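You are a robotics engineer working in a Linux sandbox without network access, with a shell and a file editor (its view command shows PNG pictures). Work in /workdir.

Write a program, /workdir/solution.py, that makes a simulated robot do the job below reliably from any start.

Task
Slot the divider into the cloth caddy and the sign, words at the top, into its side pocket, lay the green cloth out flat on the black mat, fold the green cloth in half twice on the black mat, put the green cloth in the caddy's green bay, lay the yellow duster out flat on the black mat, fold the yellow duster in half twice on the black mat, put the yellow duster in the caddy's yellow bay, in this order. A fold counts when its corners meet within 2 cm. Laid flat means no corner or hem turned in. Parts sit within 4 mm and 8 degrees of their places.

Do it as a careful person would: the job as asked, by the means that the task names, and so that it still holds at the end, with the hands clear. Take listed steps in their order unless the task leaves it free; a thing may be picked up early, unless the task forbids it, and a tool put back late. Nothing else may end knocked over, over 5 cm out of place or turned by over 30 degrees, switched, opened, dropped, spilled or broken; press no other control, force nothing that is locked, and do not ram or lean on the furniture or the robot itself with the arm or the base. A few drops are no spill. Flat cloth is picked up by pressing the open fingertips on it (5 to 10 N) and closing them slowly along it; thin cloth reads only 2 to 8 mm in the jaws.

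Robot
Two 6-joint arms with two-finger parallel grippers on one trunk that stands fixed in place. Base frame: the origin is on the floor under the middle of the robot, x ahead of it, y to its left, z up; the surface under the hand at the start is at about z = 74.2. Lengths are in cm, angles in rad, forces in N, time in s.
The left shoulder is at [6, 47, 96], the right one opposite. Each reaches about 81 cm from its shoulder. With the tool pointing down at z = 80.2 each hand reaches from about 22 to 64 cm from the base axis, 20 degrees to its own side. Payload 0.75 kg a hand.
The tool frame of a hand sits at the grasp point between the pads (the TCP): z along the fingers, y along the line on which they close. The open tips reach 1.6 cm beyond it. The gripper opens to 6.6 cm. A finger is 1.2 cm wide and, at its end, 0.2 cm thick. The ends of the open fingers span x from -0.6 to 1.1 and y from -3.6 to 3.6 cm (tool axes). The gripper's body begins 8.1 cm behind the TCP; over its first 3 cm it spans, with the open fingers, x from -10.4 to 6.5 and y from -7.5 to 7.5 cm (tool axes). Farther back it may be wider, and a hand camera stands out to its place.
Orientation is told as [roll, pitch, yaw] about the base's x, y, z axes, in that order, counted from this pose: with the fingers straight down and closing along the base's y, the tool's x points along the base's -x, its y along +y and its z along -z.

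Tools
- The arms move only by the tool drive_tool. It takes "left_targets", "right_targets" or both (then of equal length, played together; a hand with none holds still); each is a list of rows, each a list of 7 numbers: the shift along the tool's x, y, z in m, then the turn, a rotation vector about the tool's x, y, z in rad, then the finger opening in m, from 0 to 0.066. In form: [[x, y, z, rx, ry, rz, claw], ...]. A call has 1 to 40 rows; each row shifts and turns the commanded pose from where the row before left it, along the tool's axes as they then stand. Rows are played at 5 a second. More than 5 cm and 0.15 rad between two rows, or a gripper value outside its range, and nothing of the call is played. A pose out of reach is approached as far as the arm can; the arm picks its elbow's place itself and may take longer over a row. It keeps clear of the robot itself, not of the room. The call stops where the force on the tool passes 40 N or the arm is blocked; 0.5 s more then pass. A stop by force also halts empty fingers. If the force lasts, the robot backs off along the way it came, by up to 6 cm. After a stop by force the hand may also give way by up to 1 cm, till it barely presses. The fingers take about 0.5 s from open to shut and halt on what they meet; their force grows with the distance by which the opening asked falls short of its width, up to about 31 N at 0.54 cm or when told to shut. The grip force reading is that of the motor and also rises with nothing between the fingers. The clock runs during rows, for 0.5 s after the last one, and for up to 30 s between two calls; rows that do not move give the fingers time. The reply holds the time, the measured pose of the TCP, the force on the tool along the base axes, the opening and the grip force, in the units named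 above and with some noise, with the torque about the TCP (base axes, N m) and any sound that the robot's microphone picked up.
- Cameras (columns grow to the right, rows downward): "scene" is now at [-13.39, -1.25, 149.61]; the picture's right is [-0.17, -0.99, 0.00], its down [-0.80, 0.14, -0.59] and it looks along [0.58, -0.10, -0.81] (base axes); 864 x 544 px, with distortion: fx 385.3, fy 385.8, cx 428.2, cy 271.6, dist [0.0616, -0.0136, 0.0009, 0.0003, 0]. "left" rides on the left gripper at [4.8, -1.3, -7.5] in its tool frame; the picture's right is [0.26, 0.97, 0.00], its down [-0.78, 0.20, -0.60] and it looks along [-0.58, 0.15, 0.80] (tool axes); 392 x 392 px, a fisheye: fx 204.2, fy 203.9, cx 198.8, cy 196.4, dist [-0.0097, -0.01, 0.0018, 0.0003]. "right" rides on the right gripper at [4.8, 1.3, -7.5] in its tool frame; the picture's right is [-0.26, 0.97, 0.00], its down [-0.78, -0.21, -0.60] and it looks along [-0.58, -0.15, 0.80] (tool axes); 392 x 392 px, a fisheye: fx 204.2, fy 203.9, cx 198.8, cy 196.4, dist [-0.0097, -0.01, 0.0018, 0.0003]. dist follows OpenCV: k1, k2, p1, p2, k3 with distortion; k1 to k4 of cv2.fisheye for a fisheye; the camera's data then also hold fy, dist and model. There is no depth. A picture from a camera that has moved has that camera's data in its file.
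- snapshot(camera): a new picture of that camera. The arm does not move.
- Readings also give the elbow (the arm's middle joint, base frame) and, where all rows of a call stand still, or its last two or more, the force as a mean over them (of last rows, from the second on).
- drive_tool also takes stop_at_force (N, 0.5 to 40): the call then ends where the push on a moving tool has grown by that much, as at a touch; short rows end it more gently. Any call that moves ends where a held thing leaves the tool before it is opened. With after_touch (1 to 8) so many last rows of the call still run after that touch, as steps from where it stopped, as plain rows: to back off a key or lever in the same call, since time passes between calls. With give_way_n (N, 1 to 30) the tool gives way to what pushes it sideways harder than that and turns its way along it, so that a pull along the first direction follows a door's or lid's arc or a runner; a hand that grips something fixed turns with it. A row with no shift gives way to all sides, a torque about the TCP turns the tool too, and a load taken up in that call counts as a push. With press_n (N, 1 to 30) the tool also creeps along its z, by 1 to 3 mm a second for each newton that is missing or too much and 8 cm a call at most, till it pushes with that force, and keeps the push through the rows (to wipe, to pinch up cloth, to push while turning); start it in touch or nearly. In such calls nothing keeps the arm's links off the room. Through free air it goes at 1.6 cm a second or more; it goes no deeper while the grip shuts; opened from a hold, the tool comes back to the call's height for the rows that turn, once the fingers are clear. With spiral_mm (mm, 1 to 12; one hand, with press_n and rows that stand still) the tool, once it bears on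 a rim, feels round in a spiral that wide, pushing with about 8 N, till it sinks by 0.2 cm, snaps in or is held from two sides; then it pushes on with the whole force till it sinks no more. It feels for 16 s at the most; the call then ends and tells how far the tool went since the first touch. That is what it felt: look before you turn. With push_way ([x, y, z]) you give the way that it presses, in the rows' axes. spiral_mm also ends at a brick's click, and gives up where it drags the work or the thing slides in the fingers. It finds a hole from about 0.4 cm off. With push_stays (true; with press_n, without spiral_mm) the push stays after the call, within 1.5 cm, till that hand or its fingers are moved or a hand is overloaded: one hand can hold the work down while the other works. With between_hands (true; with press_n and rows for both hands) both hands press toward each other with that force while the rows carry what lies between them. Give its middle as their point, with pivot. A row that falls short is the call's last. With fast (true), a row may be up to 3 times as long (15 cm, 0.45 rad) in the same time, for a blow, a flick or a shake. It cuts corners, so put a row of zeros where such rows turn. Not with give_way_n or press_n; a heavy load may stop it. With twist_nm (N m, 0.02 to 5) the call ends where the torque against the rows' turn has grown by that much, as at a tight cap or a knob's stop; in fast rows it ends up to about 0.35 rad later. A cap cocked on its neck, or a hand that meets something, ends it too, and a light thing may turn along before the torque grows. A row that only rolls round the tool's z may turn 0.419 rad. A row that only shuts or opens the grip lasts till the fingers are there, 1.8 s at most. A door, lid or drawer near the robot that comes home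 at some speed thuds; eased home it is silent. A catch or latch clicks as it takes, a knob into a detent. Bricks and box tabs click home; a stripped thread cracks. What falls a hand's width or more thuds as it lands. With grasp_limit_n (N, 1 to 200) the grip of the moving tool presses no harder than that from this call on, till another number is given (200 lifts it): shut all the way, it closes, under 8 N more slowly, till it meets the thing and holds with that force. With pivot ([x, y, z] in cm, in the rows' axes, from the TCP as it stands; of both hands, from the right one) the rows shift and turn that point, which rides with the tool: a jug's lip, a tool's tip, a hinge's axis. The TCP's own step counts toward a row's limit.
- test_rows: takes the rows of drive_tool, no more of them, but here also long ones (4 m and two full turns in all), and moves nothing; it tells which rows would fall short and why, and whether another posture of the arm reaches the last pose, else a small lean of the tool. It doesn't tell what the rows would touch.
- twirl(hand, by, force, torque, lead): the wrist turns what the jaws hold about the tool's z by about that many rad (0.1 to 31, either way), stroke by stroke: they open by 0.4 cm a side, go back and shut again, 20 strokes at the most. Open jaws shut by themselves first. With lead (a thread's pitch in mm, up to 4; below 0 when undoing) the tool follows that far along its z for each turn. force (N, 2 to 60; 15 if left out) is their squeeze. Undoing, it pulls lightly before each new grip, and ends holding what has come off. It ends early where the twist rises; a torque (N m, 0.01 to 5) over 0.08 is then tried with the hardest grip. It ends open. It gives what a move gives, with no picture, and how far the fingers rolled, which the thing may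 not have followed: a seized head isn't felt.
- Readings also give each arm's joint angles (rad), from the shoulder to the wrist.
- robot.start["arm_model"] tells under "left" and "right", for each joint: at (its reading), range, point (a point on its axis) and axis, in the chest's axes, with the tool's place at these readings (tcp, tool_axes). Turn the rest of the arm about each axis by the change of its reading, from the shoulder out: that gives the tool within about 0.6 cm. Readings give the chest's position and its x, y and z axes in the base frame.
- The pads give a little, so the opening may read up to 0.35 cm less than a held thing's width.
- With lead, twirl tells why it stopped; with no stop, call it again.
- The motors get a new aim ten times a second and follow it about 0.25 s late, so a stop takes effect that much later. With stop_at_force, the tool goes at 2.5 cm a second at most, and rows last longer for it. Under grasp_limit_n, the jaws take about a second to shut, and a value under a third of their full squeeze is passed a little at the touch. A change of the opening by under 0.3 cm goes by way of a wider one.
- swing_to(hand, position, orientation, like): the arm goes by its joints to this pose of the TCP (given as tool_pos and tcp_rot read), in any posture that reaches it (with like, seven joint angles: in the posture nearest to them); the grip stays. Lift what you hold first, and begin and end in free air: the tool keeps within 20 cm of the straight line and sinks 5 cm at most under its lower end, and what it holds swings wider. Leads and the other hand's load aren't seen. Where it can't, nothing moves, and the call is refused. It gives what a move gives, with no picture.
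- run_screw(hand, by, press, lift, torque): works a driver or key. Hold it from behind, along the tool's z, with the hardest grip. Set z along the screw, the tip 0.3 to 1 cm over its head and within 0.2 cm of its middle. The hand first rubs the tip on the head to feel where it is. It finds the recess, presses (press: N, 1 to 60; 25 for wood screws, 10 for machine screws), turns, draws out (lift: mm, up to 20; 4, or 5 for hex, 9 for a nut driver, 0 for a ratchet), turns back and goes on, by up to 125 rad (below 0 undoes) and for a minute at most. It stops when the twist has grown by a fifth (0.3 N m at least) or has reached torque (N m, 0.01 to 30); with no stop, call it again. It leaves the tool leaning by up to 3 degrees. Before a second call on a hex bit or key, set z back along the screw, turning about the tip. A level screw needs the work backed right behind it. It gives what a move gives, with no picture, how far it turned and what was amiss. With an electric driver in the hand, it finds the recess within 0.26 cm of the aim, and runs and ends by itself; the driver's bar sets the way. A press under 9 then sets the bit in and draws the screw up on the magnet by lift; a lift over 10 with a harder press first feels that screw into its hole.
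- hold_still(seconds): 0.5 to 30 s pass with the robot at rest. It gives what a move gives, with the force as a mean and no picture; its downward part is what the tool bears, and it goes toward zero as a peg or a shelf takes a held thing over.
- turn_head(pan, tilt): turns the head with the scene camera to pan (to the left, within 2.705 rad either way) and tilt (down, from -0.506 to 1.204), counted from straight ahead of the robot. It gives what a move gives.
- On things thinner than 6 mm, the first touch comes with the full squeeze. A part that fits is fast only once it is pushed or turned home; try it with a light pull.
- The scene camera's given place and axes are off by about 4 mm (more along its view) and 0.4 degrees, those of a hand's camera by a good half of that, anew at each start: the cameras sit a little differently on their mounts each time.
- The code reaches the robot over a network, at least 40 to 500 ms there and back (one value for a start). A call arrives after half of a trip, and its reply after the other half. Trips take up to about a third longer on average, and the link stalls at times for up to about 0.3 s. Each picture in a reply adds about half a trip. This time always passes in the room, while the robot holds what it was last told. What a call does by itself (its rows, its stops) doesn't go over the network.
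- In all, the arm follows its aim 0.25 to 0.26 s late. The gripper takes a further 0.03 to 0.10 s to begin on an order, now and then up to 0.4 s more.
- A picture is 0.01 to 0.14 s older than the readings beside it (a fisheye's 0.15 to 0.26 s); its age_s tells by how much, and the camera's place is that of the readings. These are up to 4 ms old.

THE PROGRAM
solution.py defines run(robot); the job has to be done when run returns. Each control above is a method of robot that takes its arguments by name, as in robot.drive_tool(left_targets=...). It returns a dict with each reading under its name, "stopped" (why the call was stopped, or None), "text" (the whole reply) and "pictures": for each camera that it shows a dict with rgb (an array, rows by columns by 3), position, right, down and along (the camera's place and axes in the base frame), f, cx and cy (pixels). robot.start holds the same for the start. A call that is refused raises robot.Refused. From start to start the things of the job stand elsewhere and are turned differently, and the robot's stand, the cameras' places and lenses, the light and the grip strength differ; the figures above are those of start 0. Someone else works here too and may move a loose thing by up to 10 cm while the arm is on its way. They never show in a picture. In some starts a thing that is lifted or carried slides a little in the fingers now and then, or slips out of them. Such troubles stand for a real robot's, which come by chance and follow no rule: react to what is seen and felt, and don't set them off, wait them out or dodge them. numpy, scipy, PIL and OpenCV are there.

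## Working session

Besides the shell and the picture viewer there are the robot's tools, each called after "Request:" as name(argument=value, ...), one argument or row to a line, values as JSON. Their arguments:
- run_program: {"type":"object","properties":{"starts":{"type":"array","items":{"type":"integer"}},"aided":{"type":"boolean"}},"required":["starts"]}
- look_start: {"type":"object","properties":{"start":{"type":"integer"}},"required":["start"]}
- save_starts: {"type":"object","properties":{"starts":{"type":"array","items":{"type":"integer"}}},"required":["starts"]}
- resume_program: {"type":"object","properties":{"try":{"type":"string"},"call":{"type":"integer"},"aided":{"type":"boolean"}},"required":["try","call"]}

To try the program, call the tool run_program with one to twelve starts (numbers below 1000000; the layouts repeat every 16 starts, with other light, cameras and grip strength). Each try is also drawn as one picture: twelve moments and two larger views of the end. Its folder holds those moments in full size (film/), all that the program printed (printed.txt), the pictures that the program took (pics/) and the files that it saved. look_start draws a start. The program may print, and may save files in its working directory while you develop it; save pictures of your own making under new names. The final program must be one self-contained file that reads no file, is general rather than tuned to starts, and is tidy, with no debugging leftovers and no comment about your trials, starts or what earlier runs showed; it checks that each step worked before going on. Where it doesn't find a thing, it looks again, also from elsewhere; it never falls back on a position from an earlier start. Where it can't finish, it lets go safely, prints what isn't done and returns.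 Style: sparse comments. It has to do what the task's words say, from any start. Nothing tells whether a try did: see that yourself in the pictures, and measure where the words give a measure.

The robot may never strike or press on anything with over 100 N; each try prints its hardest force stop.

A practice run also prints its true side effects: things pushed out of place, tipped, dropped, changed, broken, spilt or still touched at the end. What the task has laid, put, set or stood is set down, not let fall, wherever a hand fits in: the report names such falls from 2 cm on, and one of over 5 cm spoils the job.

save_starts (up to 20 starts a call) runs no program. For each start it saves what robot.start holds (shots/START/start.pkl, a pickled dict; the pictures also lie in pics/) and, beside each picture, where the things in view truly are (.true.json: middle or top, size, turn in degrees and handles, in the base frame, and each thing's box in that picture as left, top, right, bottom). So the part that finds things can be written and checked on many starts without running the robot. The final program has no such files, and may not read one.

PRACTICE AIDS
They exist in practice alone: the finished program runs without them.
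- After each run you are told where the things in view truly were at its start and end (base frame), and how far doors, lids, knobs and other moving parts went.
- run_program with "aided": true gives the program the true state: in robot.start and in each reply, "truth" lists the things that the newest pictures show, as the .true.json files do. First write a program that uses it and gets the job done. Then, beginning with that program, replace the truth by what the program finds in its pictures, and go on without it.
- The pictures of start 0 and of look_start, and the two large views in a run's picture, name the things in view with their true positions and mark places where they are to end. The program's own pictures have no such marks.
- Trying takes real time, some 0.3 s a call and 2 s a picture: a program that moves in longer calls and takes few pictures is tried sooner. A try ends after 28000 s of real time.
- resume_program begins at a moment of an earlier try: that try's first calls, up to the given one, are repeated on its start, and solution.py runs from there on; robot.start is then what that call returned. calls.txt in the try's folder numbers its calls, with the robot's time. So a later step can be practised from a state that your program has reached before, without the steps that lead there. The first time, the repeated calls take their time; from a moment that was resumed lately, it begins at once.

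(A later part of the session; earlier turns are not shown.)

```bash
cd /workdir; cat dev/queue.txt; cat dev/p_z.py; wc -l src/*.py; cat src/i_fold.py
```

```text
036_start68 200 sq=10 bias=2.1
034_start60 329 sq=10
X.po=2.5; X.pz=0.15; X.over=0.0; X.pl=0.0
def zs(f,tag):
    f.world.overview(); f.world.last=None; c=my_corners(f.world,f.colour)[f.order]
    P('M  ',tag,ROBOT[0].n,'XY %.1f'%max(norm((a-b)[:2]) for a in c for b in c),*np.round(c-[0,0,74.2],1),'tip',np.round(f.rig.left.pose.tip-[0,0,74.2],1),f.rig.left.force); return c
def shot(f,arm,tag,r=110):
    v=f.world.view(arm.name); c=v.project(arm.read.tip).astype(int); save('s_'+tag,cv2.resize(v.rgb[max(c[1]-r-20,0):c[1]+r-20,c[0]-r:c[0]+r][::-1,::-1],(320,320),interpolation=cv2.INTER_CUBIC))
def pat(f):
    h,rig=f.hands,f.rig; a=rig.left; c=my_corners(f.world,f.colour); f.order=np.argsort(c[:,2])
    for tag,way,inward in (('x',heading(0.0),heading(-np.pi/2)),('y',heading(-np.pi/2),heading(0.0))):
        c=zs(f,'before '+tag)[:,:2]; side=(c@inward).max()+0.6+X.po/2; first,last=(c@way).min()-1.8,(c@way).max()-0.65+X.over
        pose=lambda d,z: a.reaching(at(way*d+inward*side,SURFACE+z),angle_of(way),X.pl,0.0,X.po)
        h.hover({a:pose(first,5)}); f.world.close_up(a); rig.move({a:pose(first,1.5)},8,rest=1); rig.settle(a)
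        rig.move({a:pose(first,X.pz)},4,rest=1); zs(f,'down'); shot(f,a,'down'+tag)
        rig.move({a:pose(last,X.pz)},3,rest=2); zs(f,'pushed'); shot(f,a,'pushed'+tag)
        rig.move({a:[pose(last-1.5,X.pz+0.3),pose(last-2.5,4)]},5,rest=1); zs(f,'back'); shot(f,a,'back'+tag)
@guarded
def run(robot):
    variant(); f=restore(); TOP[0]=f; h=f.hands; colour=f.colour
    o=h.look(colour,0.15+f.thickness); measure(f,'f1',o)
    f.fold_again(o)
    o=h.look(colour,0.15+2*f.thickness); measure(f,'f2',o)
    pat(f)
    o=h.look(colour,0.15+2*f.thickness); measure(f,'f2p',o); f.from_above(o.centre,SURFACE+3*f.thickness)
    X.spine=2; f.stow(o); f.stowed()
   106 src/a_geom.py
   130 src/b_edges.py
   316 src/c_arm.py
   248 src/d_world.py
   314 src/e_plates.py
    93 src/f_outline.py
   322 src/g_hands.py
   226 src/h_spread.py
   207 src/i_fold.py
  1962 total


class Folder:
    """Folds by pinching along the middle: the halves hang together and are drawn down onto the mat."""

    def __init__(self, spreader):
        self.spreader, self.hands, self.world, self.rig = spreader, spreader.hands, spreader.world, spreader.rig
        self.colour, self.side, self.thickness = spreader.colour, spreader.side, spreader.thickness
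        self.spine = heading(0.0)

    def box(self, outline):
        """The outline's four corners, anticlockwise, beginning with the two that end the last fold's spine."""
        points = cv2.boxPoints(cv2.minAreaRect(outline.points.astype(np.float32)))
        points = sorted(points, key=lambda p: wrap(angle_of(p - outline.centre) - angle_of(self.spine) - np.pi / 2))
        corners = [outline.corner_near(p, 2.0) for p in points]
        return np.array([p if c is None else c.xy for p, c in zip(points, corners)])

    def release(self, arms, opening=2.4):
        """Opens the hands without moving the finger under the spine, and draws them back along the fingers."""
        paths = {}
        for arm in arms:
            here = arm.goal
            opened = here.shifted(here.axes[:, 1] * np.sign(here.axes[2, 1]) * opening / 2, opening)
            paths[arm] = [opened, opened.shifted(-3 * here.axes[:, 2]), opened.shifted(-4 * here.axes[:, 2] + 3 * UP, opening + 1.5)]
        self.hands.held.clear()
        self.hands.insist(paths, 8, grip_speed=4, grasp_limit_n=200)

    def middle_pinches(self, corners, inset=2.2):
        near_right, far_right, far_left, near_left = corners
        # the half that ends on top comes out longer, and the other one is to show under it
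        share = 0.5 - 2.7 * self.thickness / self.side
        left, right = near_left + share * (far_left - near_left), near_right + share * (far_right - near_right)
        along = unit(left - right)
        return self.hands.together(*(self.hands.ridge_pinches(arm, at(end - arm.side * inset * along, SURFACE), -arm.side * along, 16)
                                     for arm, end in zip(self.rig.arms, (left, right))))

    def fold_once(self, outline, pinches):
        hands, spreader, length = self.hands, self.spreader, self.side / 2 - 1.5
        span = norm(pinches[0].pose.tip - pinches[1].pose.tip) - 0.3
        hands.take(pinches, outline, self.colour, exact=True)
        DBG_note(self, 'nip1')
        facings = hands.hang(np.array([spreader.near + 6, spreader.middle, SURFACE + length + 3]), span)
        way = hands.over_edge(length, spreader.near + length - 0.5, 1.3)
        middle = max(self.world.mat.pos[1] - 3.9, -4.0)
        pairs = [hands.pair(np.array([x, middle, z]), span, facings, cant=0.45 * cant) for x, z, cant in way]
        hands.both(pairs[:1], 12, rest=3)
        hands.both(pairs[1:], 10, rest=1)
        DBG_note(self, 'laid1')
        self.release(self.rig.arms)
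        self.spine = heading(0.0)

    def cross_pinches(self, outline):
        """Two ridges across the halved cloth, so close together that the left hand leans over the right one's camera."""
        hands, corners = self.hands, self.box(outline)
        hem, along = corners[2:].mean(0), unit(left_of(corners[3] - corners[2]))
        along *= np.sign(along[0])
        depth = np.median(outline.between_rims(hem, along), 0)
        line = hem - X.bias * self.thickness * left_of(along)
        near, far = (at(line + x * along, SURFACE + self.thickness) for x in (depth[0] + X.inset, depth[1] - X.far))
        pair = hands.together(hands.ridge_pinches(self.rig.left, near, along, 16, X.opening, (0.45, 0.55, 0.63), [0]),
                              hands.ridge_pinches(self.rig.right, far, along, 16, X.opening, (0.15, 0.07, 0.0, -0.08, -0.16, -0.24), [0]), 2.5)
        if not pair:
            raise Mishap("the cloth is out of reach")
        return pair

    def fold_again(self, outline):
        hands, arms, length = self.hands, self.rig.arms, self.side / 2 - 1.5
        near, far = pinches = self.cross_pinches(outline)
        P('M   leans', [round(float(np.arcsin(p.pose.axes[0, 2])), 2) for p in pinches], *[np.round(p.pose.tip[:2], 1) for p in pinches])
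        hands.hover({near.arm: near.pose.shifted(at(-2.9 * near.along, HOVER)), far.arm: far.pose.raised(HOVER)})
        hands.reach_for(pinches, outline, self.colour, True)
        DBG_rec(self, 'touch2')
        stopped = hands.nip(pinches, X.force)
        DBG_rec(self, 'nip2')
        hands.held.update({p.arm: p for p in pinches})
        hands.check(stopped)
        start = level((near.pose.tip + far.pose.tip) / 2, near.pose.tip[2], angle_of(near.along))
        # any pull between the hands would draw the inner layer out of the fingers
        slack = max(norm(near.pose.tip - far.pose.tip) - hands.span(), 0) + X.slk
        holds = {p.arm: (start.inverse() @ p.pose).shifted([p.arm.side * slack / 2, 0, 0]) for p in pinches}

        def carried(frames):
            return {arm: [(frame @ hold).opened(0.0) for frame in frames] for arm, hold in holds.items()}

        way = hands.over_edge(length, self.spreader.near + length + 0.5, 1.3 + 2 * self.thickness)
        for cant, y in product((0.55, 0.45, 0.35, 0.25, 0.15, 0.0), np.maximum((-4, -6, -2, 0), self.world.mat.pos[1] - 5.5)):
            frames = [Pose([x, y, z], turn([0, share * (cant if x > 35 else 0.45), 0]) @ turn(-UP * np.pi / 2)) for x, z, share in way]
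            if all(arm.reaches(*path[-2:], slack=0.3) and hands.room(arm, path[-1]) > 1 for arm, path in carried(frames).items()):
                break
        P('M   bar', cant, y)
        lifted = start.shifted([-2, -1, length + 3 - self.thickness])
        turning = [level(lifted.pos + share ** 2 * (frames[0].pos - lifted.pos), lifted.pos[2], start.yaw - share * (np.pi / 2 + start.yaw))
                   for share in (0.2, 0.4, 0.6, 0.8)]
        hands.carry(carried([start.raised(2.5), lifted]), 10, rest=1, grasp_limit_n=X.sq)
        self.rig.settle(*arms, within=0.4, angle=0.04, rounds=1)
        DBG_rec(self, 'lift2')
        hands.carry(carried([*turning, frames[0]]), 12, rest=3)
        DBG_rec(self, 'hang2'); DBG_shot(self, near.arm, 'hang2')
        hands.carry(carried(frames[1:]), 10, rest=1)
        DBG_rec(self, 'laid2')
        self.release(arms)

    def take_spine(self, outline, arm):
        """One fingertip comes down on the spine while the other slides in under it."""
        hands, corners = self.hands, self.box(outline)
        middle, along = corners[:2].mean(0), unit(corners[1] - corners[0])
        inward, bite, opening = left_of(along), X.bite, X.bite + 1.6
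        for cant in (0.38, 0.28, 0.18):
            tip = at(middle + inward * (bite - opening / 2 * np.cos(cant)), SURFACE + opening / 2 * np.sin(cant) + 0.1)
            options = [option for yaw in (angle_of(along), angle_of(-along))
                       for option in islice(hands.fitting(arm, tip, yaw, opening, cant_towards(inward, yaw, cant)), 1)]
            if options:
                break
        else:
            raise Mishap("the cloth is out of reach")
        pinch = Pinch(arm, min(options, key=lambda o: o[0])[1], middle, 12)
        hands.reach_for([pinch], outline, self.colour, False)
        DBG_shot(self, arm, 're1')
        start = pinch.pose.raised(-0.4)
        closed = start.shifted(at(inward * np.cos(cant), -np.sin(cant)) * opening / 2, 0.0)
        stopped = self.rig.move({arm: closed}, 4, grip_speed=2.5, rest=2)
        DBG_shot(self, arm, 're2')
        hands.grasped([pinch], stopped)
        return np.sign(inward @ left_of(heading(pinch.pose.facing)))

    def stow(self, outline):
        """Draws the cloth by its first spine over the caddy's rim into the bay."""
        hands, arm, length = self.hands, self.rig.right, self.side / 2 - 1
        self.spine = heading(-np.pi / 2 if X.spine == 1 else 0.0)
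        side = self.take_spine(outline, arm)
        bay, here = self.world.bay(self.colour), arm.goal
        x, y, _ = bay.inverse() @ here.tip
        facing, height = bay.yaw + (side < 0) * np.pi, 1.3 + 2 * self.thickness
        top = X.tow if abs(x) < 5 and X.spine == 1 else length + 2.5
        path = [arm.reaching(at(here.tip, SURFACE + z), here.facing, 0.1, side * 0.3, 0.0) for z in (6, top)]
        path += [arm.reaching(bay @ [0, y, z], facing, 0.1, side * 0.3, 0.0) for y, z in (
            (min(y - 0.5, 13.5), top), (11, min(top, length)), (5, 9.5), (-2.5, 5), (-6.1, height + 0.5), (-6.1, height))]
        P('M   stow', X.spine, 'top', top, 'room', [round(hands.room(arm, p), 1) for p in path[-3:]])
        hands.carry({arm: path[:3]}, 10, rest=2)
        DBG_note(self, 'hang3')
        hands.carry({arm: path[3:]}, 8, rest=1)
        DBG_note(self, 'laid3')
        self.release([arm])

    def neat(self, outline, folds):
        """Whether the outline is that of the cloth so often folded, with its corners together."""
        short, long = sorted(cv2.minAreaRect(outline.points.astype(np.float32))[1])
        half = self.side / 2
        P('   neat', folds, round(short, 2), round(long, 2), round(outline.area / short / long, 3))
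        if folds == 1:
            return half - 1 < short < half + X.f1 and abs(long - self.side) < 1.5 and outline.area > 0.88 * short * long
        return half - 1 < short and long < half + X.f2 and outline.area > 0.85 * short * long

    def from_above(self, xy, z):
        """The cloth around xy as the right hand sees it, or None."""
        hands, arm = self.hands, self.rig.right
        turns = (hand_axes(arm.bearing(xy), lean) for lean in np.arange(-0.15, 0.8, 0.1))
        poses = [Pose(at(xy, z) - axes @ [2.3, 1.3, 20.5], axes, OPEN) for axes in turns]
        hands.hover({arm: next(filter(arm.reaches, poses), poses[-1])})
        view, plan = self.world.close_up(arm, learn=False), Plan(xy - 19, xy + 19, 0.25)
        found = blobs(morph(hands.seen(view, self.colour, plan, z) > 0.45, cv2.MORPH_CLOSE, 1), 700)
        outline = Outline(plan, ndi.binary_fill_holes(found[0]), z) if found else None
        DBG_above(self, view, plan, z, outline)
        return outline

    def stowed(self):
        bay = self.world.bay(self.colour)
        outline = self.from_above(bay.pos[:2], bay.pos[2] + 3 * self.thickness)
        measure(self, 'stow', outline)
        return outline is not None and self.neat(outline, 2) and np.abs(bay.inverse() @ at(outline.points, 0.0))[:, :2].max() < BAY_SIZE / 2 + 0.6

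    def work(self):
        """Lays the cloth out, folds it twice and stows it; each step is checked, and a poor one is made again."""
        hands, spreader, folds, retries = self.hands, self.spreader, 0, 0
        for _ in range(X.looks):
            try:
                outline = hands.look(self.colour, 0.15 + folds * self.thickness)
                if ROBOT[0].time > X.until: raise Trouble('time')
                if folds:
                    measure(self, 'f%d' % folds, outline)
                if folds == 2 and not self.neat(outline, 2):
                    folds, retries = 1, retries + 1
                if folds and (retries > 2 or not self.neat(outline, folds) or not self.world.on_mat(outline, 0.5)):
                    P('M   AGAIN')
                    folds = retries = 0
                if folds == 0:
                    corners = spreader.work_on(outline)
                    pinches = corners is not None and self.middle_pinches(corners)
                    if pinches:
                        folds, spreader.smoothed = 1, 0
                        self.fold_once(outline, pinches)
                    elif corners is not None:
                        spreader.open_further(outline)
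                elif folds == 1:
                    folds = 2
                    self.fold_again(outline)
                else:
                    retries += 1
                    measure(self, 'f2h', self.from_above(outline.centre, SURFACE + 3 * self.thickness))
                    self.stow(outline)
                    if self.stowed() or X.once:
                        return
                    folds = 0
            except Mishap as mishap:
                P('M   mishap', ROBOT[0].n, str(mishap)[:60])
                hands.recover() if folds else spreader.carry_on()
        raise Trouble("it is not folded and in its bay")
```

```bash
cd /workdir; cat src/g_hands.py; cat dev/dbg.py
```

```text
BITE = 2.7
PINCH_OPENING = 4.5
HOVER = 5.0
LEANS = (0.1, 0.0, 0.2, -0.1, 0.3, -0.2, 0.4, -0.3, 0.5, -0.4, 0.6, -0.5)
DECK, DECK_SIZE = Pose([0, 0, 60]), (31, 80, 62)
HAND_BLOCKS = (((0, 0, -0.7), (2.4, 8, 4.6)), ((0, 0, -5.5), (4, 12.9, 5.2)), ((0, 0, -9.8), (7, 15, 3.4)),
               ((-6.8, 0, -11), (7.6, 6, 5.9)), ((5, 0, -7.7), (3, 5.4, 2.6)), ((0, 0, -17), (6, 7, 12)))


class Mishap(Exception):
    """The cloth slipped, or was not where it had been seen."""


class Pinch:
    """A place for the open fingertips; the hand's picture is checked within radius of point."""

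    def __init__(self, arm, pose, point, radius, along=None, cost=0.0):
        self.arm, self.pose, self.point, self.radius, self.along, self.cost = arm, pose, point, radius, along, cost
        self.outer, self.offset, self.bite = 0.0, 0.0, BITE


def gap(*hands):
    """Clearance between two hands, each given as its arm and pose."""
    return min(box_distance(pose @ arm.body(pose.grip), other @ Pose(centre), size)
               for (arm, pose), (_, other) in (hands, hands[::-1]) for centre, size in HAND_BLOCKS)


def cant_towards(direction, facing, cant):
    return cant * np.sign(direction @ left_of(heading(facing)))


class Hands:
    """Seeing, pinching, carrying and letting go of cloth."""

    def __init__(self, world):
        self.world, self.rig = world, world.rig
        self.held, self.missed = {}, []

    def seen(self, view, colour, plan, z):
        return sample(cloth_share(view, colour), view.project(at(plan.xy, z)), np.nan)

    def outline(self, colour, height=0.15):
        """The cloth as the head sees it, or None."""
        world, plan = self.world, self.world.plan
        view = world.overview()
        world.track_caddy(view)
        label = plan.fill(rectangle(world.bay(colour), LABEL_SIZE, 0.8))
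        mask = (self.seen(view, colour, plan, SURFACE + height) > 0.45) & ~label
        for blob in blobs(morph(mask, cv2.MORPH_CLOSE, 1), 700):
            if world.table[blob].mean() > 0.4:
                return Outline(plan, ndi.binary_fill_holes(blob), SURFACE + height)
        return None

    def look(self, colour, height=0.15):
        self.stand_by()
        outline = self.outline(colour, height)
        if outline is None and not self.held:
            self.rig.park()
            for pan, tilt in ((0.0, 0.0), (0.45, 0.0), (-0.45, 0.0), (0.0, 0.25)):
                self.world.glance(pan, tilt)
                outline = outline or self.outline(colour, height)
            self.world.glance(0.0, 0.0)
        DBG_look(self, colour, outline)
        if outline is None:
            raise Mishap("the cloth is not in sight")
        return outline

    def room(self, arm, pose):
        """Clearance of a hand from the caddy, what stands in it, the wall and the robot."""
        world, points = self.world, pose @ arm.body(pose.grip)
        plates = [plate.distance(points, world.caddy @ plate.seat) for plate in world.fitted]
        return min(plates + [world.caddy_gap(points), world.mat.pos[0] + 30 - points[:, 0].max(), box_distance(points, DECK, DECK_SIZE)])

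    def fitting(self, arm, tip, yaw, opening, cant=0.0, leans=LEANS):
        """Poses with the open fingertips at tip that the arm reaches and has room for."""
        other, fingers = self.rig.other(arm), tip + np.outer(np.linspace(-0.5, 0.5, 7) * opening, at(left_of(heading(yaw)), 0.0))
        if self.world.caddy_gap(fingers) < 0.8:
            return
        for lean in leans:
            pose = tips_at(tip, hand_axes(yaw, lean, cant), opening)
            if arm.reaches(pose.raised(-0.7), pose, slack=X.slack) and arm.reaches(pose.raised(HOVER + 1), slack=X.slack - 0.4) and self.room(arm, pose) > 0.8:
                if other not in self.held or gap((arm, pose), (other, other.goal.opened(0.0))) > 3.0:
                    yield abs(lean - 0.05) + 0.1 * abs(arm.roll(pose)), pose

    def edge_pinches(self, arm, outline, corner, ahead, offsets=(1.5, 2.2, 3.0, 4.0, 5.0)):
        """Ways of pinching an edge beside a corner with one fingertip on the cloth, the best first."""
        along = corner.ahead if ahead else corner.behind
        found = []
        for skew in (0, 0.2, -0.2, 0.4, -0.4):
            across = heading(angle_of(along) + skew + (np.pi / 2 if ahead else -np.pi / 2))
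            for offset in offsets:
                rim = outline.rim(corner.xy + offset * along, across)
                if rim is not None and outline.inside(rim + BITE * across) > 1.0:
                    break
            else:
                continue
            tip = at(rim + (BITE - PINCH_OPENING / 2) * across, SURFACE)
            if box_distance(tip[None], self.world.caddy, TRAY_SIZE) < 0 or tip[0] < self.world.edge + 2:
                continue
            extra = 2 * abs(skew) + 0.3 * abs(offset - offsets[0]) + sum(norm(rim - spot) < 3 for spot in self.missed)
            for flip in (0, np.pi):
                for cost, pose in islice(self.fitting(arm, tip, angle_of(along) + skew + flip, PINCH_OPENING), 4):
                    pinch = Pinch(arm, pose, rim, 5.5, heading(angle_of(along) + skew), cost + extra + 0.1 * flip)
                    pinch.outer, pinch.offset = -np.sign(across @ pose.axes[:2, 1]), offset
                    found.append(pinch)
        return sorted(found, key=lambda p: p.cost)

    def ridge_pinches(self, arm, tip, along, radius, opening=4.0, leans=LEANS, flips=(0, np.pi), cant=0.0):
        """Ways of raising a ridge that runs through tip, with both fingertips on the cloth, the best first."""
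        found = [Pinch(arm, pose, tip[:2], radius, along, cost + 0.1 * flip) for flip in flips
                 for cost, pose in islice(self.fitting(arm, tip, angle_of(along) + flip, opening, cant * np.cos(flip), leans), 5)]
        return sorted(found, key=lambda p: p.cost)

    @staticmethod
    def together(first, second, least=3.5):
        pairs = sorted(product(first[:12], second[:12]), key=lambda p: p[0].cost + p[1].cost)
        return next((list(pair) for pair in pairs if gap(*((p.arm, p.pose) for p in pair)) > least), None)

    def hover(self, poses, height=SURFACE + 12):
        """Brings hands to poses by a way above the things on the table."""
        paths = {}
        for arm, pose in poses.items():
            here = arm.goal
            far = norm((here.pos - pose.pos)[:2]) > 3 or abs(wrap(here.facing - pose.facing)) > 0.5
            away = here.raised(far * max(height - here.tip[2], 0), arm.aim.grip)
            above = (pose.raised(far * max(z - pose.tip[2], 0)) for z in height - np.arange(8))
            paths[arm] = [away if arm.reaches(away) else arm.reaching(away.tip, away.facing, grip=away.grip),
                          next(filter(arm.reaches, above), pose), pose]
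        self.carry(paths, 24, rest=1)

    def locate(self, pinch, outline, colour, follow):
        """How far the hand is to move by its own picture; unless it is to follow the cloth, that is only checked."""
        arm, point = pinch.arm, pinch.point
        view = self.world.close_up(arm, learn=False)
        own = view.tool.twist_to(arm.pose) * [1, 1, 0, 0, 0, 1]
        if not pinch.radius:
            return own
        other = self.rig.other(arm)
        body = other.pose @ other.body(other.width)
        body = body[(body - view.pos) @ view.axes[:, 2] > 1]
        if len(body) > 2:
            cv2.fillConvexPoly(view.classes, cv2.convexHull(view.project(body).astype(np.int32)), 0)
        patch = Plan(point - pinch.radius, point + pinch.radius, 0.2 + pinch.radius / 100)
        share = self.seen(view, colour, patch, outline.z)
        known = np.isfinite(share) & (np.linalg.norm(patch.xy - point, axis=-1) < pinch.radius)
        known &= np.abs(outline.inside(patch.xy)) < (5.5 if pinch.radius < 6 else 2.0)
        if known.sum() < 200:
            return own
        shift = np.zeros(2)
        for step, count in ((0.3, 8), (0.06, 4)):
            shifts = shift + step * np.array(list(product(range(-count, count + 1), repeat=2)))
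            expected = np.clip(0.5 + 3 * outline.inside(patch.xy[known] - shifts[:, None]), 0, 1)
            misfit = np.abs(expected - share[known]).mean(1) + 0.008 * (shifts ** 2).sum(1)
            shift = shifts[misfit.argmin()]
        P('   locate', arm.name, shift, own[:2], view.fitted, round(misfit.min(), 3), known.sum()); DBG_aim(view, point, outline, shift)
        if misfit.min() > 0.25 - 0.05 * follow or norm(shift) > (2.6 if follow and misfit.min() < 0.12 else 1.8):
            self.missed.append(point)
            raise Mishap("the cloth is not where it was seen")
        return own + np.r_[shift, 0, 0, 0, 0] * follow

    def reach_for(self, pinches, outline, colour, exact):
        """Brings the open fingertips onto the cloth."""
        self.hover({p.arm: p.pose.raised(HOVER) for p in pinches})
        for p in pinches:
            p.pose = p.pose.twisted(self.locate(p, outline, colour, not exact))
        self.carry({p.arm: p.pose.raised(1.5) for p in pinches}, 10, rest=1)
        self.rig.settle(*(p.arm for p in pinches), within=0.2, angle=0.012 if exact else 0.025, rounds=2 + exact, weights=(1, 1, 0.4))
        self.carry({p.arm: p.pose.raised(-0.3) for p in pinches}, 4)
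        for _ in range(3 * exact):
            misses = {p: at(p.pose.tip - p.arm.pose.tip, 0.0) for p in pinches}
            P('   touch', [np.r_[miss @ p.pose.axes[:, 1], norm(miss)] for p, miss in misses.items()])
            off = [p for p, miss in misses.items() if abs(miss @ p.pose.axes[:, 1]) > 0.08 or norm(miss) > 0.5]
            if not off:
                break
            self.carry({p.arm: p.pose.raised(1.5) for p in off}, 8)
            for p in off:
                p.arm.trim[:3] += 0.8 * misses[p]
            self.carry({p.arm: [p.pose.raised(1.5), p.pose.raised(-0.3)] for p in off}, 4)

    def rub(self, arms, openings, force, shifts=None):
        """Presses the fingertips down while they open or close."""
        touch = {arm: arm.aim.raised(arm.read.pos[2] - arm.aim.pos[2]) for arm in arms}
        stopped = self.rig.play({arm: [Pose(p.pos, p.axes, p.grip, (force + 2) * k) for k in (0.4, 0.7, 1, 1)] for arm, p in touch.items()},
                                grasp_limit_n=200)
        rows = {}
        for arm, p in touch.items():
            push, way = force + 2 + np.clip(force - arm.force[2], -5, 5), np.zeros(3) if shifts is None else shifts[arm]
            # the slight sway keeps the rows at their pace
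            rows[arm] = [Pose(p.pos + p.axes[:, 0] * 0.012 * (k % 2) + way * (grip - openings[0]), p.axes, grip, push) for k, grip in enumerate(openings)]
        return stopped or self.rig.play(rows)

    def nip(self, pinches, force):
        """Closes the fingertips along the cloth, going on if it springs free on the way."""
        arms, opening = [p.arm for p in pinches], pinches[0].pose.grip
        for _ in range(3):
            stopped = self.rub(arms, np.r_[np.linspace(opening, 0, int(2 * opening) + 2), 0, 0], force)
            opening = min(arm.width for arm in arms)
            if "left the tool" not in (stopped or "") or opening < 0.1:
                break
        return stopped

    def take(self, pinches, outline, colour, force=11.0, exact=False):
        self.reach_for(pinches, outline, colour, exact)
        self.grasped(pinches, self.nip(pinches, force))

    def grasped(self, pinches, stopped):
        for p in pinches:
            P('   pinched', p.arm.name, p.arm.width, 'at', p.point, p.arm.pose.tip - p.pose.tip, p.arm.force, ROBOT[0].time)
            self.held[p.arm] = p
        self.missed += [p.point for p in pinches]
        self.check(stopped)
        self.carry({p.arm: p.arm.pose.raised(2.5, 0.0) for p in pinches}, 8)
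        self.missed = []

    def check(self, stopped):
        lost = [arm for arm in self.held if arm.width < 0.05 or "left the tool" in (stopped or "") and f"({arm.name} hand)" in stopped]
        for arm in lost:
            del self.held[arm]
        if lost or stopped:
            raise Mishap("the cloth slipped" if lost else stopped)

    def carry(self, paths, speed, **options):
        self.check(self.rig.move(paths, speed, **options))

    def insist(self, paths, speed, **options):
        """A motion that is taken up again after a stop."""
        for _ in range(3):
            if not self.rig.move(paths, speed, **options):
                break

    def let_go(self, *arms):
        """Sets pinched edges down: the inner fingertip stays while the outer one strokes the hem out."""
        if not arms:
            return
        self.rig.move({arm: arm.goal.raised(SURFACE + 0.1 + 0.3 * arm.width - arm.goal.tip[2]) for arm in arms}, 8, stop_at_force=18)
        paths = {}
        for arm in arms:
            here, pinch = arm.goal, self.held.pop(arm)
            opening = pinch.bite + 0.8
            opened = here.shifted((unit(at(here.axes[:, 1], 0.0)) * pinch.outer + UP * abs(here.axes[2, 1])) * opening / 2, opening)
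            paths[arm] = [opened, opened.raised(2.5), opened.raised(5.0, 6.0)]
        self.insist(paths, 10, grip_speed=4.5)

    def stroke(self, pinches, outline, colour):
        """Smooths corners: the inner fingertip holds the cloth while the outer one slides out over the corner."""
        arms = [p.arm for p in pinches]
        self.reach_for(pinches, outline, colour, False)
        self.rub(arms, np.r_[0.6, 0.6, np.linspace(0.6, 6.2, 9), 6.2], X.iron, {p.arm: p.pose.axes[:, 1] * np.sign(p.pose.axes[:2, 1] @ p.along) / 2 for p in pinches})
        self.insist({arm: arm.goal.raised(4.0) for arm in arms}, 10)

    def lift_free(self):
        paths = {arm: [arm.goal.raised(0.5, max(arm.aim.grip, 3.0)), arm.goal.raised(max(SURFACE + 8 - arm.goal.tip[2], 0.5), PINCH_OPENING)]
                 for arm in self.rig.arms if arm not in self.held}
        if paths:
            self.insist(paths, 10)

    def recover(self):
        """Sets down on the mat whatever is still held."""
        mat = self.world.mat.pos
        self.lift_free()
        for attempt in range(2):
            try:
                self.stand_by()
                paths = {}
                for arm in self.held:
                    here, end = arm.goal, mat[:2] + (4, arm.side * (12 if len(self.held) > 1 else 3))
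                    if here.tip[2] > SURFACE + 3.5 or box_distance(here.tip[None], self.world.mat, (*MAT_SIZE, 9)) > 0:
                        paths[arm] = [arm.reaching(at(xy, z), here.facing, 0.1, grip=0.0) for xy, z in
                                      ((here.tip, max(here.tip[2], SURFACE + 18)), (end - (12, 0), SURFACE + 22), (end, SURFACE + 2))]
                if paths:
                    self.carry(paths, 15)
                break
            except Mishap:
                continue
        self.let_go(*self.held)

    def stand_by(self):
        """Takes the free hands out of the head's view of the mat."""
        poses = {}
        for arm in self.rig.arms:
            pose = tips_at(np.array([self.world.mat.pos[0] - 11, arm.side * 36, SURFACE + 19]), hand_axes(-arm.side * 1.0), PINCH_OPENING)
            if arm not in self.held and norm(arm.goal.pos - pose.pos) > 3:
                poses[arm] = pose
        if poses:
            self.hover(poses)

    def pair(self, middle, span, facings, angle=np.pi / 2, cant=0.0):
        """Poses of both hands holding a line; cant turns the fingers towards the robot."""
        reach, poses = at(heading(angle), 0.0) * span / 2, []
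        for arm, facing in zip(self.rig.arms, facings):
            lean = (0.15 + max(24 - span, 0) * 0.045) * np.cos(facing - angle - (arm.side + 1) * np.pi / 2)
            poses.append(arm.reaching(middle + arm.side * reach, facing, lean, cant_towards(-heading(0.0), facing, cant), 0.0, 1.3))
        return poses

    def both(self, pairs, speed, **options):
        self.carry(dict(zip(self.rig.arms, zip(*pairs))), speed, **options)

    def span(self):
        return norm(self.rig.left.pose.tip - self.rig.right.pose.tip)

    def hang(self, middle, span):
        """Lifts what both hands hold and brings it across in front of the robot; gives the hands' headings."""
        arms = self.rig.arms
        a, b = (arm.goal.tip for arm in arms)
        start, angle = (a + b) / 2, angle_of(a - b)
        facings, turns = np.array([arm.goal.facing for arm in arms]), np.zeros(2)
        for k, arm in enumerate(arms):
            # each hand turns its part of the cloth towards the other hand, the way that its last joint allows
            end = wrap(facings[k] - arm.side * np.pi / 2 - angle_of(self.held[arm].along) - arm.bearing(middle))
            turns[k] = end - wrap(facings[k] - arm.bearing(arm.goal.pos)) + arm.bearing(middle) - arm.bearing(arm.goal.pos)
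        self.both([self.pair(at(start + (middle - start) * share, start[2] + (middle[2] - start[2]) * rise), span,
                             facings + turns * share, angle + wrap(np.pi / 2 - angle) * share)
                   for share, rise in ((0.05, 0.3), (0.2, 0.6), (0.5, 0.85), (0.8, 0.97), (1, 1))], 18, rest=1)
        return facings + turns

    def over_edge(self, length, end, height):
        """Way (x, z, share of the cant) that draws a hanging cloth over the table's edge, which combs it straight."""
        edge, low = self.world.edge, max(0.45 * length, 6.5)
        return [(x, SURFACE + z, cant) for x, z, cant in (
            (edge - 3.5, length + 3, 0.5), (edge - 3.5, low, 1), (edge + 4, 0.6 * low, 1), (end - 4, height + 1, 1), (end, height, 1))]


import pickle, time, os, json
np.set_printoptions(precision=2, suppress=True, linewidth=170, legacy='1.25')
def P(*a):
    with open('log.txt','a') as f: print(*a, file=f)
class _Counting:
    def __init__(self,robot): self._r=robot; self.n=0; self.truth={}; self.start=robot.start; self.Refused=robot.Refused; self.time=robot.start.get('time',0)
    def __getattr__(self,name):
        f=getattr(self._r,name)
        def g(**k):
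            self.n+=1
            r=f(**k)
            self.time=r.get('time',self.time)
            for t in r.get('truth') or []: self.truth[t['name']]=t
            return r
        return g
ROBOT=[None]; VERBOSE=False
def guarded(fn):
    def run(robot):
        import traceback
        ROBOT[0]=_Counting(robot)
        try: fn(ROBOT[0])
        except Exception: P(traceback.format_exc()); print('CRASH')
    return run
class _Pk(pickle.Pickler):
    def persistent_id(self,o):
        if isinstance(o,type) and globals().get(o.__name__) is o: return 'C'+o.__name__
        if o is ROBOT[0]: return 'R'
class _Un(pickle.Unpickler):
    def persistent_load(self,p): return ROBOT[0] if p=='R' else globals()[p[1:]]
def checkpoint(w,tag=''):
    n=ROBOT[0].n
    w.rig.reply={k:v for k,v in w.rig.reply.items() if k!='pictures'}
    with open(f'ck{n}.pkl','wb') as f: _Pk(f).dump((w,n,ROBOT[0].truth))
    if tag: P('CHECKPOINT',n,tag,'t',ROBOT[0].time)
def restore():
    run,n=open('/workdir/dev/resume.txt').read().split()
    w,n,ROBOT[0].truth=_Un(open(f'/workdir/runs/{run}/ck{n}.pkl','rb')).load()
    ROBOT[0].n=n
    return w
def T(name):
    t=ROBOT[0].truth.get({GREEN:'green cloth',YELLOW:'yellow duster'}.get(name,name))
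    return t
def corners(name):
    t=T(name); return None if t is None else np.array(t['own_corners'])
_cu=World.close_up
def close_up(self,arm,*a,**k):
    v=_cu(self,arm,*a,**k); VERBOSE and P('   close_up',ROBOT[0].n,arm.name,v.fitted,v.surprise[:3],np.degrees(v.surprise[3:])); return v
World.close_up=close_up
_k=[0]
def save(name,im):
    _k[0]+=1; cv2.imwrite(f'd{ROBOT[0].n:03d}_{_k[0]:02d}_{name}.png',np.ascontiguousarray(im[:,:,::-1]))
def dots(im,px,c=(255,0,255),r=1):
    for q in np.reshape(px,(-1,2)):
        if abs(q).max()<5000: cv2.circle(im,(int(round(q[0])),int(round(q[1]))),r,c,-1)
    return im
_play=Rig.play
def play(self,paths,*a,**k):
    r=_play(self,paths,*a,**k)
    x=[l for l in self.reply['text'].split('\n') if not l.startswith(('left_','right_','chest','head','time','stops so')) and 'joints allow' not in l and "row's line" not in l]
    if x: P('   !',ROBOT[0].n,self.reply['time'],x)
    return r
Rig.play=play
if 'Fitter' in globals():
    _ih=Fitter.in_hand
    def in_hand(self,arm,plate,held):
        h,v=_ih(self,arm,plate,held)
        if h is not None:
            P('   in_hand',h.pos,held.twist_to(h)*[1,1,1,57,57,57],arm.width)
            pose=v.tool@h; save('held',dots(v.rgb.copy(),v.project(pose@plate.edges(pose,v.pos).points)))
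        else: P('   LOST',arm.width)
        return h,v
    Fitter.in_hand=in_hand
WALL=time.time()
_ov=World.overview
def overview(self):
    self.last=_ov(self); return self.last
World.overview=overview
def my_corners(w,c):
    t=T(c); m=T('black mat')
    if t is None or m is None: return None
    return np.array(t['own_corners'])+at(w.mat.pos[:2]-np.array(m['top'])[:2],0.0)
def DBG_look(h,colour,o,tag='look'):
    w=h.world; v=w.last; t=T(colour)
    P('LOOK',ROBOT[0].n,'t',ROBOT[0].time,'wall',round(time.time()-WALL),'held',[a.name for a in h.held],'area',o and round(o.area/28**2,2),t and (t['lies_open'],t['own_corners']))
    if o is None: return
    P('    ',[(tuple(np.round(q.xy,1).tolist()),round(np.degrees(q.angle)),round(q.quality,2)) for q in o.corners])
    sub=Plan(o.centre-23,o.centre+23,46/320); im=sample(v.rgb,v.project(at(sub.xy,SURFACE))).copy()
    for q in o.corners: cv2.circle(im,tuple(int(x) for x in sub.cell(q.xy)[::-1]),int(3+6*q.quality),(255,0,0),1)
    c=my_corners(w,colour)
    if c is not None: dots(im,sub.cell(c)[:,::-1],r=2)
    save(tag,im[::-1,::-1]); keep(v,c,colour,tag)
    w.last=None; checkpoint(TOP[0])
TOP=[None]
def keep(v,c,colour,tag):
    with open(f'h{ROBOT[0].n:03d}_{tag}.pkl','wb') as f: pickle.dump(({k:x for k,x in v.__dict__.items() if k!='tool'},c,colour),f)
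def DBG_aim(view,point,o,shift):
    im=view.rgb.copy(); dots(im,view.project(at(o.points[::2]+shift,o.z)),r=0)
    dots(im,view.project(at(point+shift,SURFACE)),(255,0,0),3)
    save('aim',im[:320,36:356])
def DBG_shot(f,arm,tag):
    v=f.world.view(arm.name); save(tag,v.rgb[:320,36:356][::-1,::-1]); keep(v,my_corners(f.world,f.colour),f.colour,tag+arm.name)
def record(f,tag,**k):
    c=my_corners(f.world,f.colour)
    d=dict(tag=tag,n=ROBOT[0].n,t=ROBOT[0].time,colour='gy'[f.colour==YELLOW],c=None if c is None else np.round(c,2).tolist(),tips=[np.round(a.pose.tip,2).tolist() for a in f.rig.arms],w=[a.width for a in f.rig.arms],**k)
    with open('rec.jsonl','a') as g: print(json.dumps(d),file=g)
def DBG_note(f,tag):
    w=f.world; v=w.overview(); c=my_corners(w,f.colour); w.last=None
    im=v.rgb.copy()
    if c is not None: dots(im,v.project(c))
    save(tag,im[130:450,290:610]); record(f,tag)
def DBG_hand(sp,arm,tag):
    v=sp.world.close_up(arm,learn=False); keep(v,my_corners(sp.world,sp.colour),sp.colour,tag+arm.name)
    save(tag,v.rgb[:320,36:356][::-1,::-1])
START=int(re.findall(r'start(\d+)',os.getcwd()+'start0')[0])
def DBG_rec(f,tag):
    f.world.overview(); f.world.last=None; record(f,tag)
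class X: force=24; opening=6.4; inset=1.5; far=2.0; slk=0.6; sq=200; spine=1; tow=10; scant=0.08; until=9999; once=0; bite=3.2; twice=0; slack=0.4; bias=2.1; limit=0; rows=0; iron=11; short=1.0; smooth=1; accept=2.2; f1=2.2; f2=3.0; looks=14
Pose.push=0.0
def variant():
    q=open('/workdir/dev/queue.txt').read().split('\n'); open('/workdir/dev/queue.txt','w').write('\n'.join(q[1:]))
    open('/workdir/dev/resume.txt','w').write(' '.join(q[0].split()[:2]))
    for kv in q[0].split()[2:]: k,v=kv.split('='); setattr(X,k,eval(v))
    P('M VARIANT',q[0])
def measure(f,tag,o=None):
    c=my_corners(f.world,f.colour); t=T(f.colour)
    if c is None: return
    box=None if o is None else np.round(sorted(cv2.minAreaRect(o.points.astype(np.float32))[1]),1)
    if tag[:4]=='flat': r='open %.2f sides %s z %s'%(t['lies_open'],np.round([norm(c[k]-c[k-1]) for k in range(4)],1),np.round(c[:,2]-74.2,1))
    elif tag=='f1':
        pairs=min((((0,1),(2,3)),((0,3),(1,2))),key=lambda p:sum(norm(c[a]-c[b]) for a,b in p))
        pairs=sorted([sorted([c[a],c[b]],key=lambda q:q[2]) for a,b in pairs],key=lambda p:-p[0][1])
        r='WORST %.1f '%max(norm(a-b) for a,b in pairs)+' '.join(str(np.round(b-a,1)) for a,b in pairs)
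    else:
        d=c[np.argsort(c[:,2])]
        r='XY %.1f 3d %.1f '%(max(norm((a-b)[:2]) for a in c for b in c),max(norm(a-b) for a in c for b in c))+' '.join(str(np.round(q-d[0],1)) for q in d[1:])
    ref=f.world.mat.pos if tag!='stow' else f.world.bay(f.colour).pos
    P('M','gy'[f.colour==YELLOW],tag,ROBOT[0].n,'t%d'%ROBOT[0].time,r,'box',box,'at',np.round((c.mean(0)-ref)[:2],1))
    record(f,tag,box=None if box is None else box.tolist(),spine=f.spine.tolist())
def DBG_above(f,v,plan,z,o):
    c=my_corners(f.world,f.colour); keep(v,c,f.colour,'above')
    sub=Plan(plan.low+6,plan.low+32,26/320); im=sample(v.rgb,v.project(at(sub.xy,z))).copy()
    if o is not None: dots(im,sub.cell(o.points[::2])[:,::-1],(255,0,0),0)
    if c is not None: dots(im,sub.cell(v.on_plane(v.project(c),z))[:,::-1],r=2)
    save('above',im[::-1,::-1])
def cloth(h,colour):
    f=TOP[0]=Folder(Spreader(h,colour,28.0,0.3 if colour==GREEN else 0.15))
    f.work(); P('M DONE',ROBOT[0].time)
```

Request:
resume_program(
  try="036_start68",
  call=200,
  aided=true,
)

```text
start 68: the program ran to its end; ended at 437 s after 76 calls; force stops 0; side effects: none; picture: runs/082_start68/film.png
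truly, at the start (base frame, cm): red divider middle [50.3, -5.5, 76.7], turned -102.0 degrees; white sign middle [47.7, -19.6, 77.7], turned -121.0 degrees; green cloth middle [38.2, 26.6, 76.8], its own corners [[44.0, 34.7, 75.1], [35.5, 30.0, 74.3], [30.8, 21.4, 74.3], [45.0, 33.8, 75.9]], 20% lying open; black mat top [47.7, -6.5, 74.2], turned -90.0 degrees; caddy's green bay top [38.4, -36.0, 74.4], turned -90.0 degrees; yellow duster middle [56.7, 24.0, 75.5], its own corners [[58.2, 31.0, 74.1], [60.7, 19.9, 74.1], [59.5, 19.0, 77.2], [52.8, 35.1, 74.2]], 31% lying open; caddy's yellow bay top [57.6, -36.0, 74.4], turned -90.0 degrees; cloth caddy middle [48.0, -37.0, 76.0], turned -90.0 degrees
truly, at the end (base frame, cm): red divider middle [48.1, -36.1, 76.9], turned -90.0 degrees; white sign middle [48.0, -46.5, 77.9], turned -180.0 degrees; green cloth middle [36.6, -35.3, 76.1], its own corners [[42.7, -30.1, 75.5], [42.5, -28.6, 74.8], [40.5, -27.4, 75.7], [40.1, -27.4, 76.7]], 26% lying open; black mat top [47.7, -6.5, 74.2], turned -90.0 degrees; caddy's green bay top [38.4, -36.1, 74.4], turned -90.0 degrees; yellow duster middle [56.7, 24.0, 75.5], its own corners [[58.2, 31.0, 74.1], [60.7, 19.9, 74.1], [59.5, 19.0, 77.2], [52.8, 35.1, 74.2]], 31% lying open; caddy's yellow bay top [57.6, -36.1, 74.4], turned -90.0 degrees; cloth caddy middle [48.0, -37.1, 76.0], turned -90.0 degrees
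```

Request:
resume_program(
  try="034_start60",
  call=329,
  aided=true,
)

```text
start 60: the program ran to its end; ended at 742 s after 77 calls; force stops 0; side effects: none; picture: runs/083_start60/film.png
truly, at the start (base frame, cm): red divider middle [54.9, -1.1, 76.7], turned -95.0 degrees; white sign middle [53.3, -18.8, 77.7], turned -119.0 degrees; green cloth middle [38.3, 17.8, 76.9], its own corners [[44.6, 23.9, 74.6], [36.1, 20.5, 74.3], [30.8, 12.3, 74.5], [44.4, 26.4, 77.9]], 19% lying open; black mat top [47.7, -6.5, 74.2], turned -90.0 degrees; caddy's green bay top [38.4, -36.0, 74.4], turned -90.0 degrees; yellow duster middle [56.7, 24.0, 75.5], its own corners [[58.2, 31.0, 74.1], [60.7, 20.0, 74.1], [59.5, 19.0, 77.2], [52.7, 35.1, 74.2]], 31% lying open; caddy's yellow bay top [57.6, -36.0, 74.4], turned -90.0 degrees; cloth caddy middle [48.0, -37.0, 76.0], turned -90.0 degrees
truly, at the end (base frame, cm): red divider middle [48.0, -35.9, 76.9], turned -90.0 degrees; white sign middle [48.1, -46.3, 77.9], turned -180.0 degrees; green cloth middle [38.2, -35.4, 75.6], its own corners [[30.3, -29.3, 75.9], [33.1, -27.3, 75.1], [33.7, -27.6, 74.7], [31.9, -29.3, 74.7]], 29% lying open; black mat top [47.7, -6.5, 74.2], turned -90.0 degrees; caddy's green bay top [38.4, -36.0, 74.4], turned -90.0 degrees; yellow duster middle [56.7, -34.0, 75.8], its own corners [[55.2, -23.4, 76.5], [60.4, -31.4, 75.5], [65.3, -30.8, 75.3], [56.8, -23.7, 76.8]], 31% lying open; caddy's yellow bay top [57.6, -36.0, 74.4], turned -90.0 degrees; cloth caddy middle [48.0, -37.0, 76.0], turned -90.0 degrees
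```

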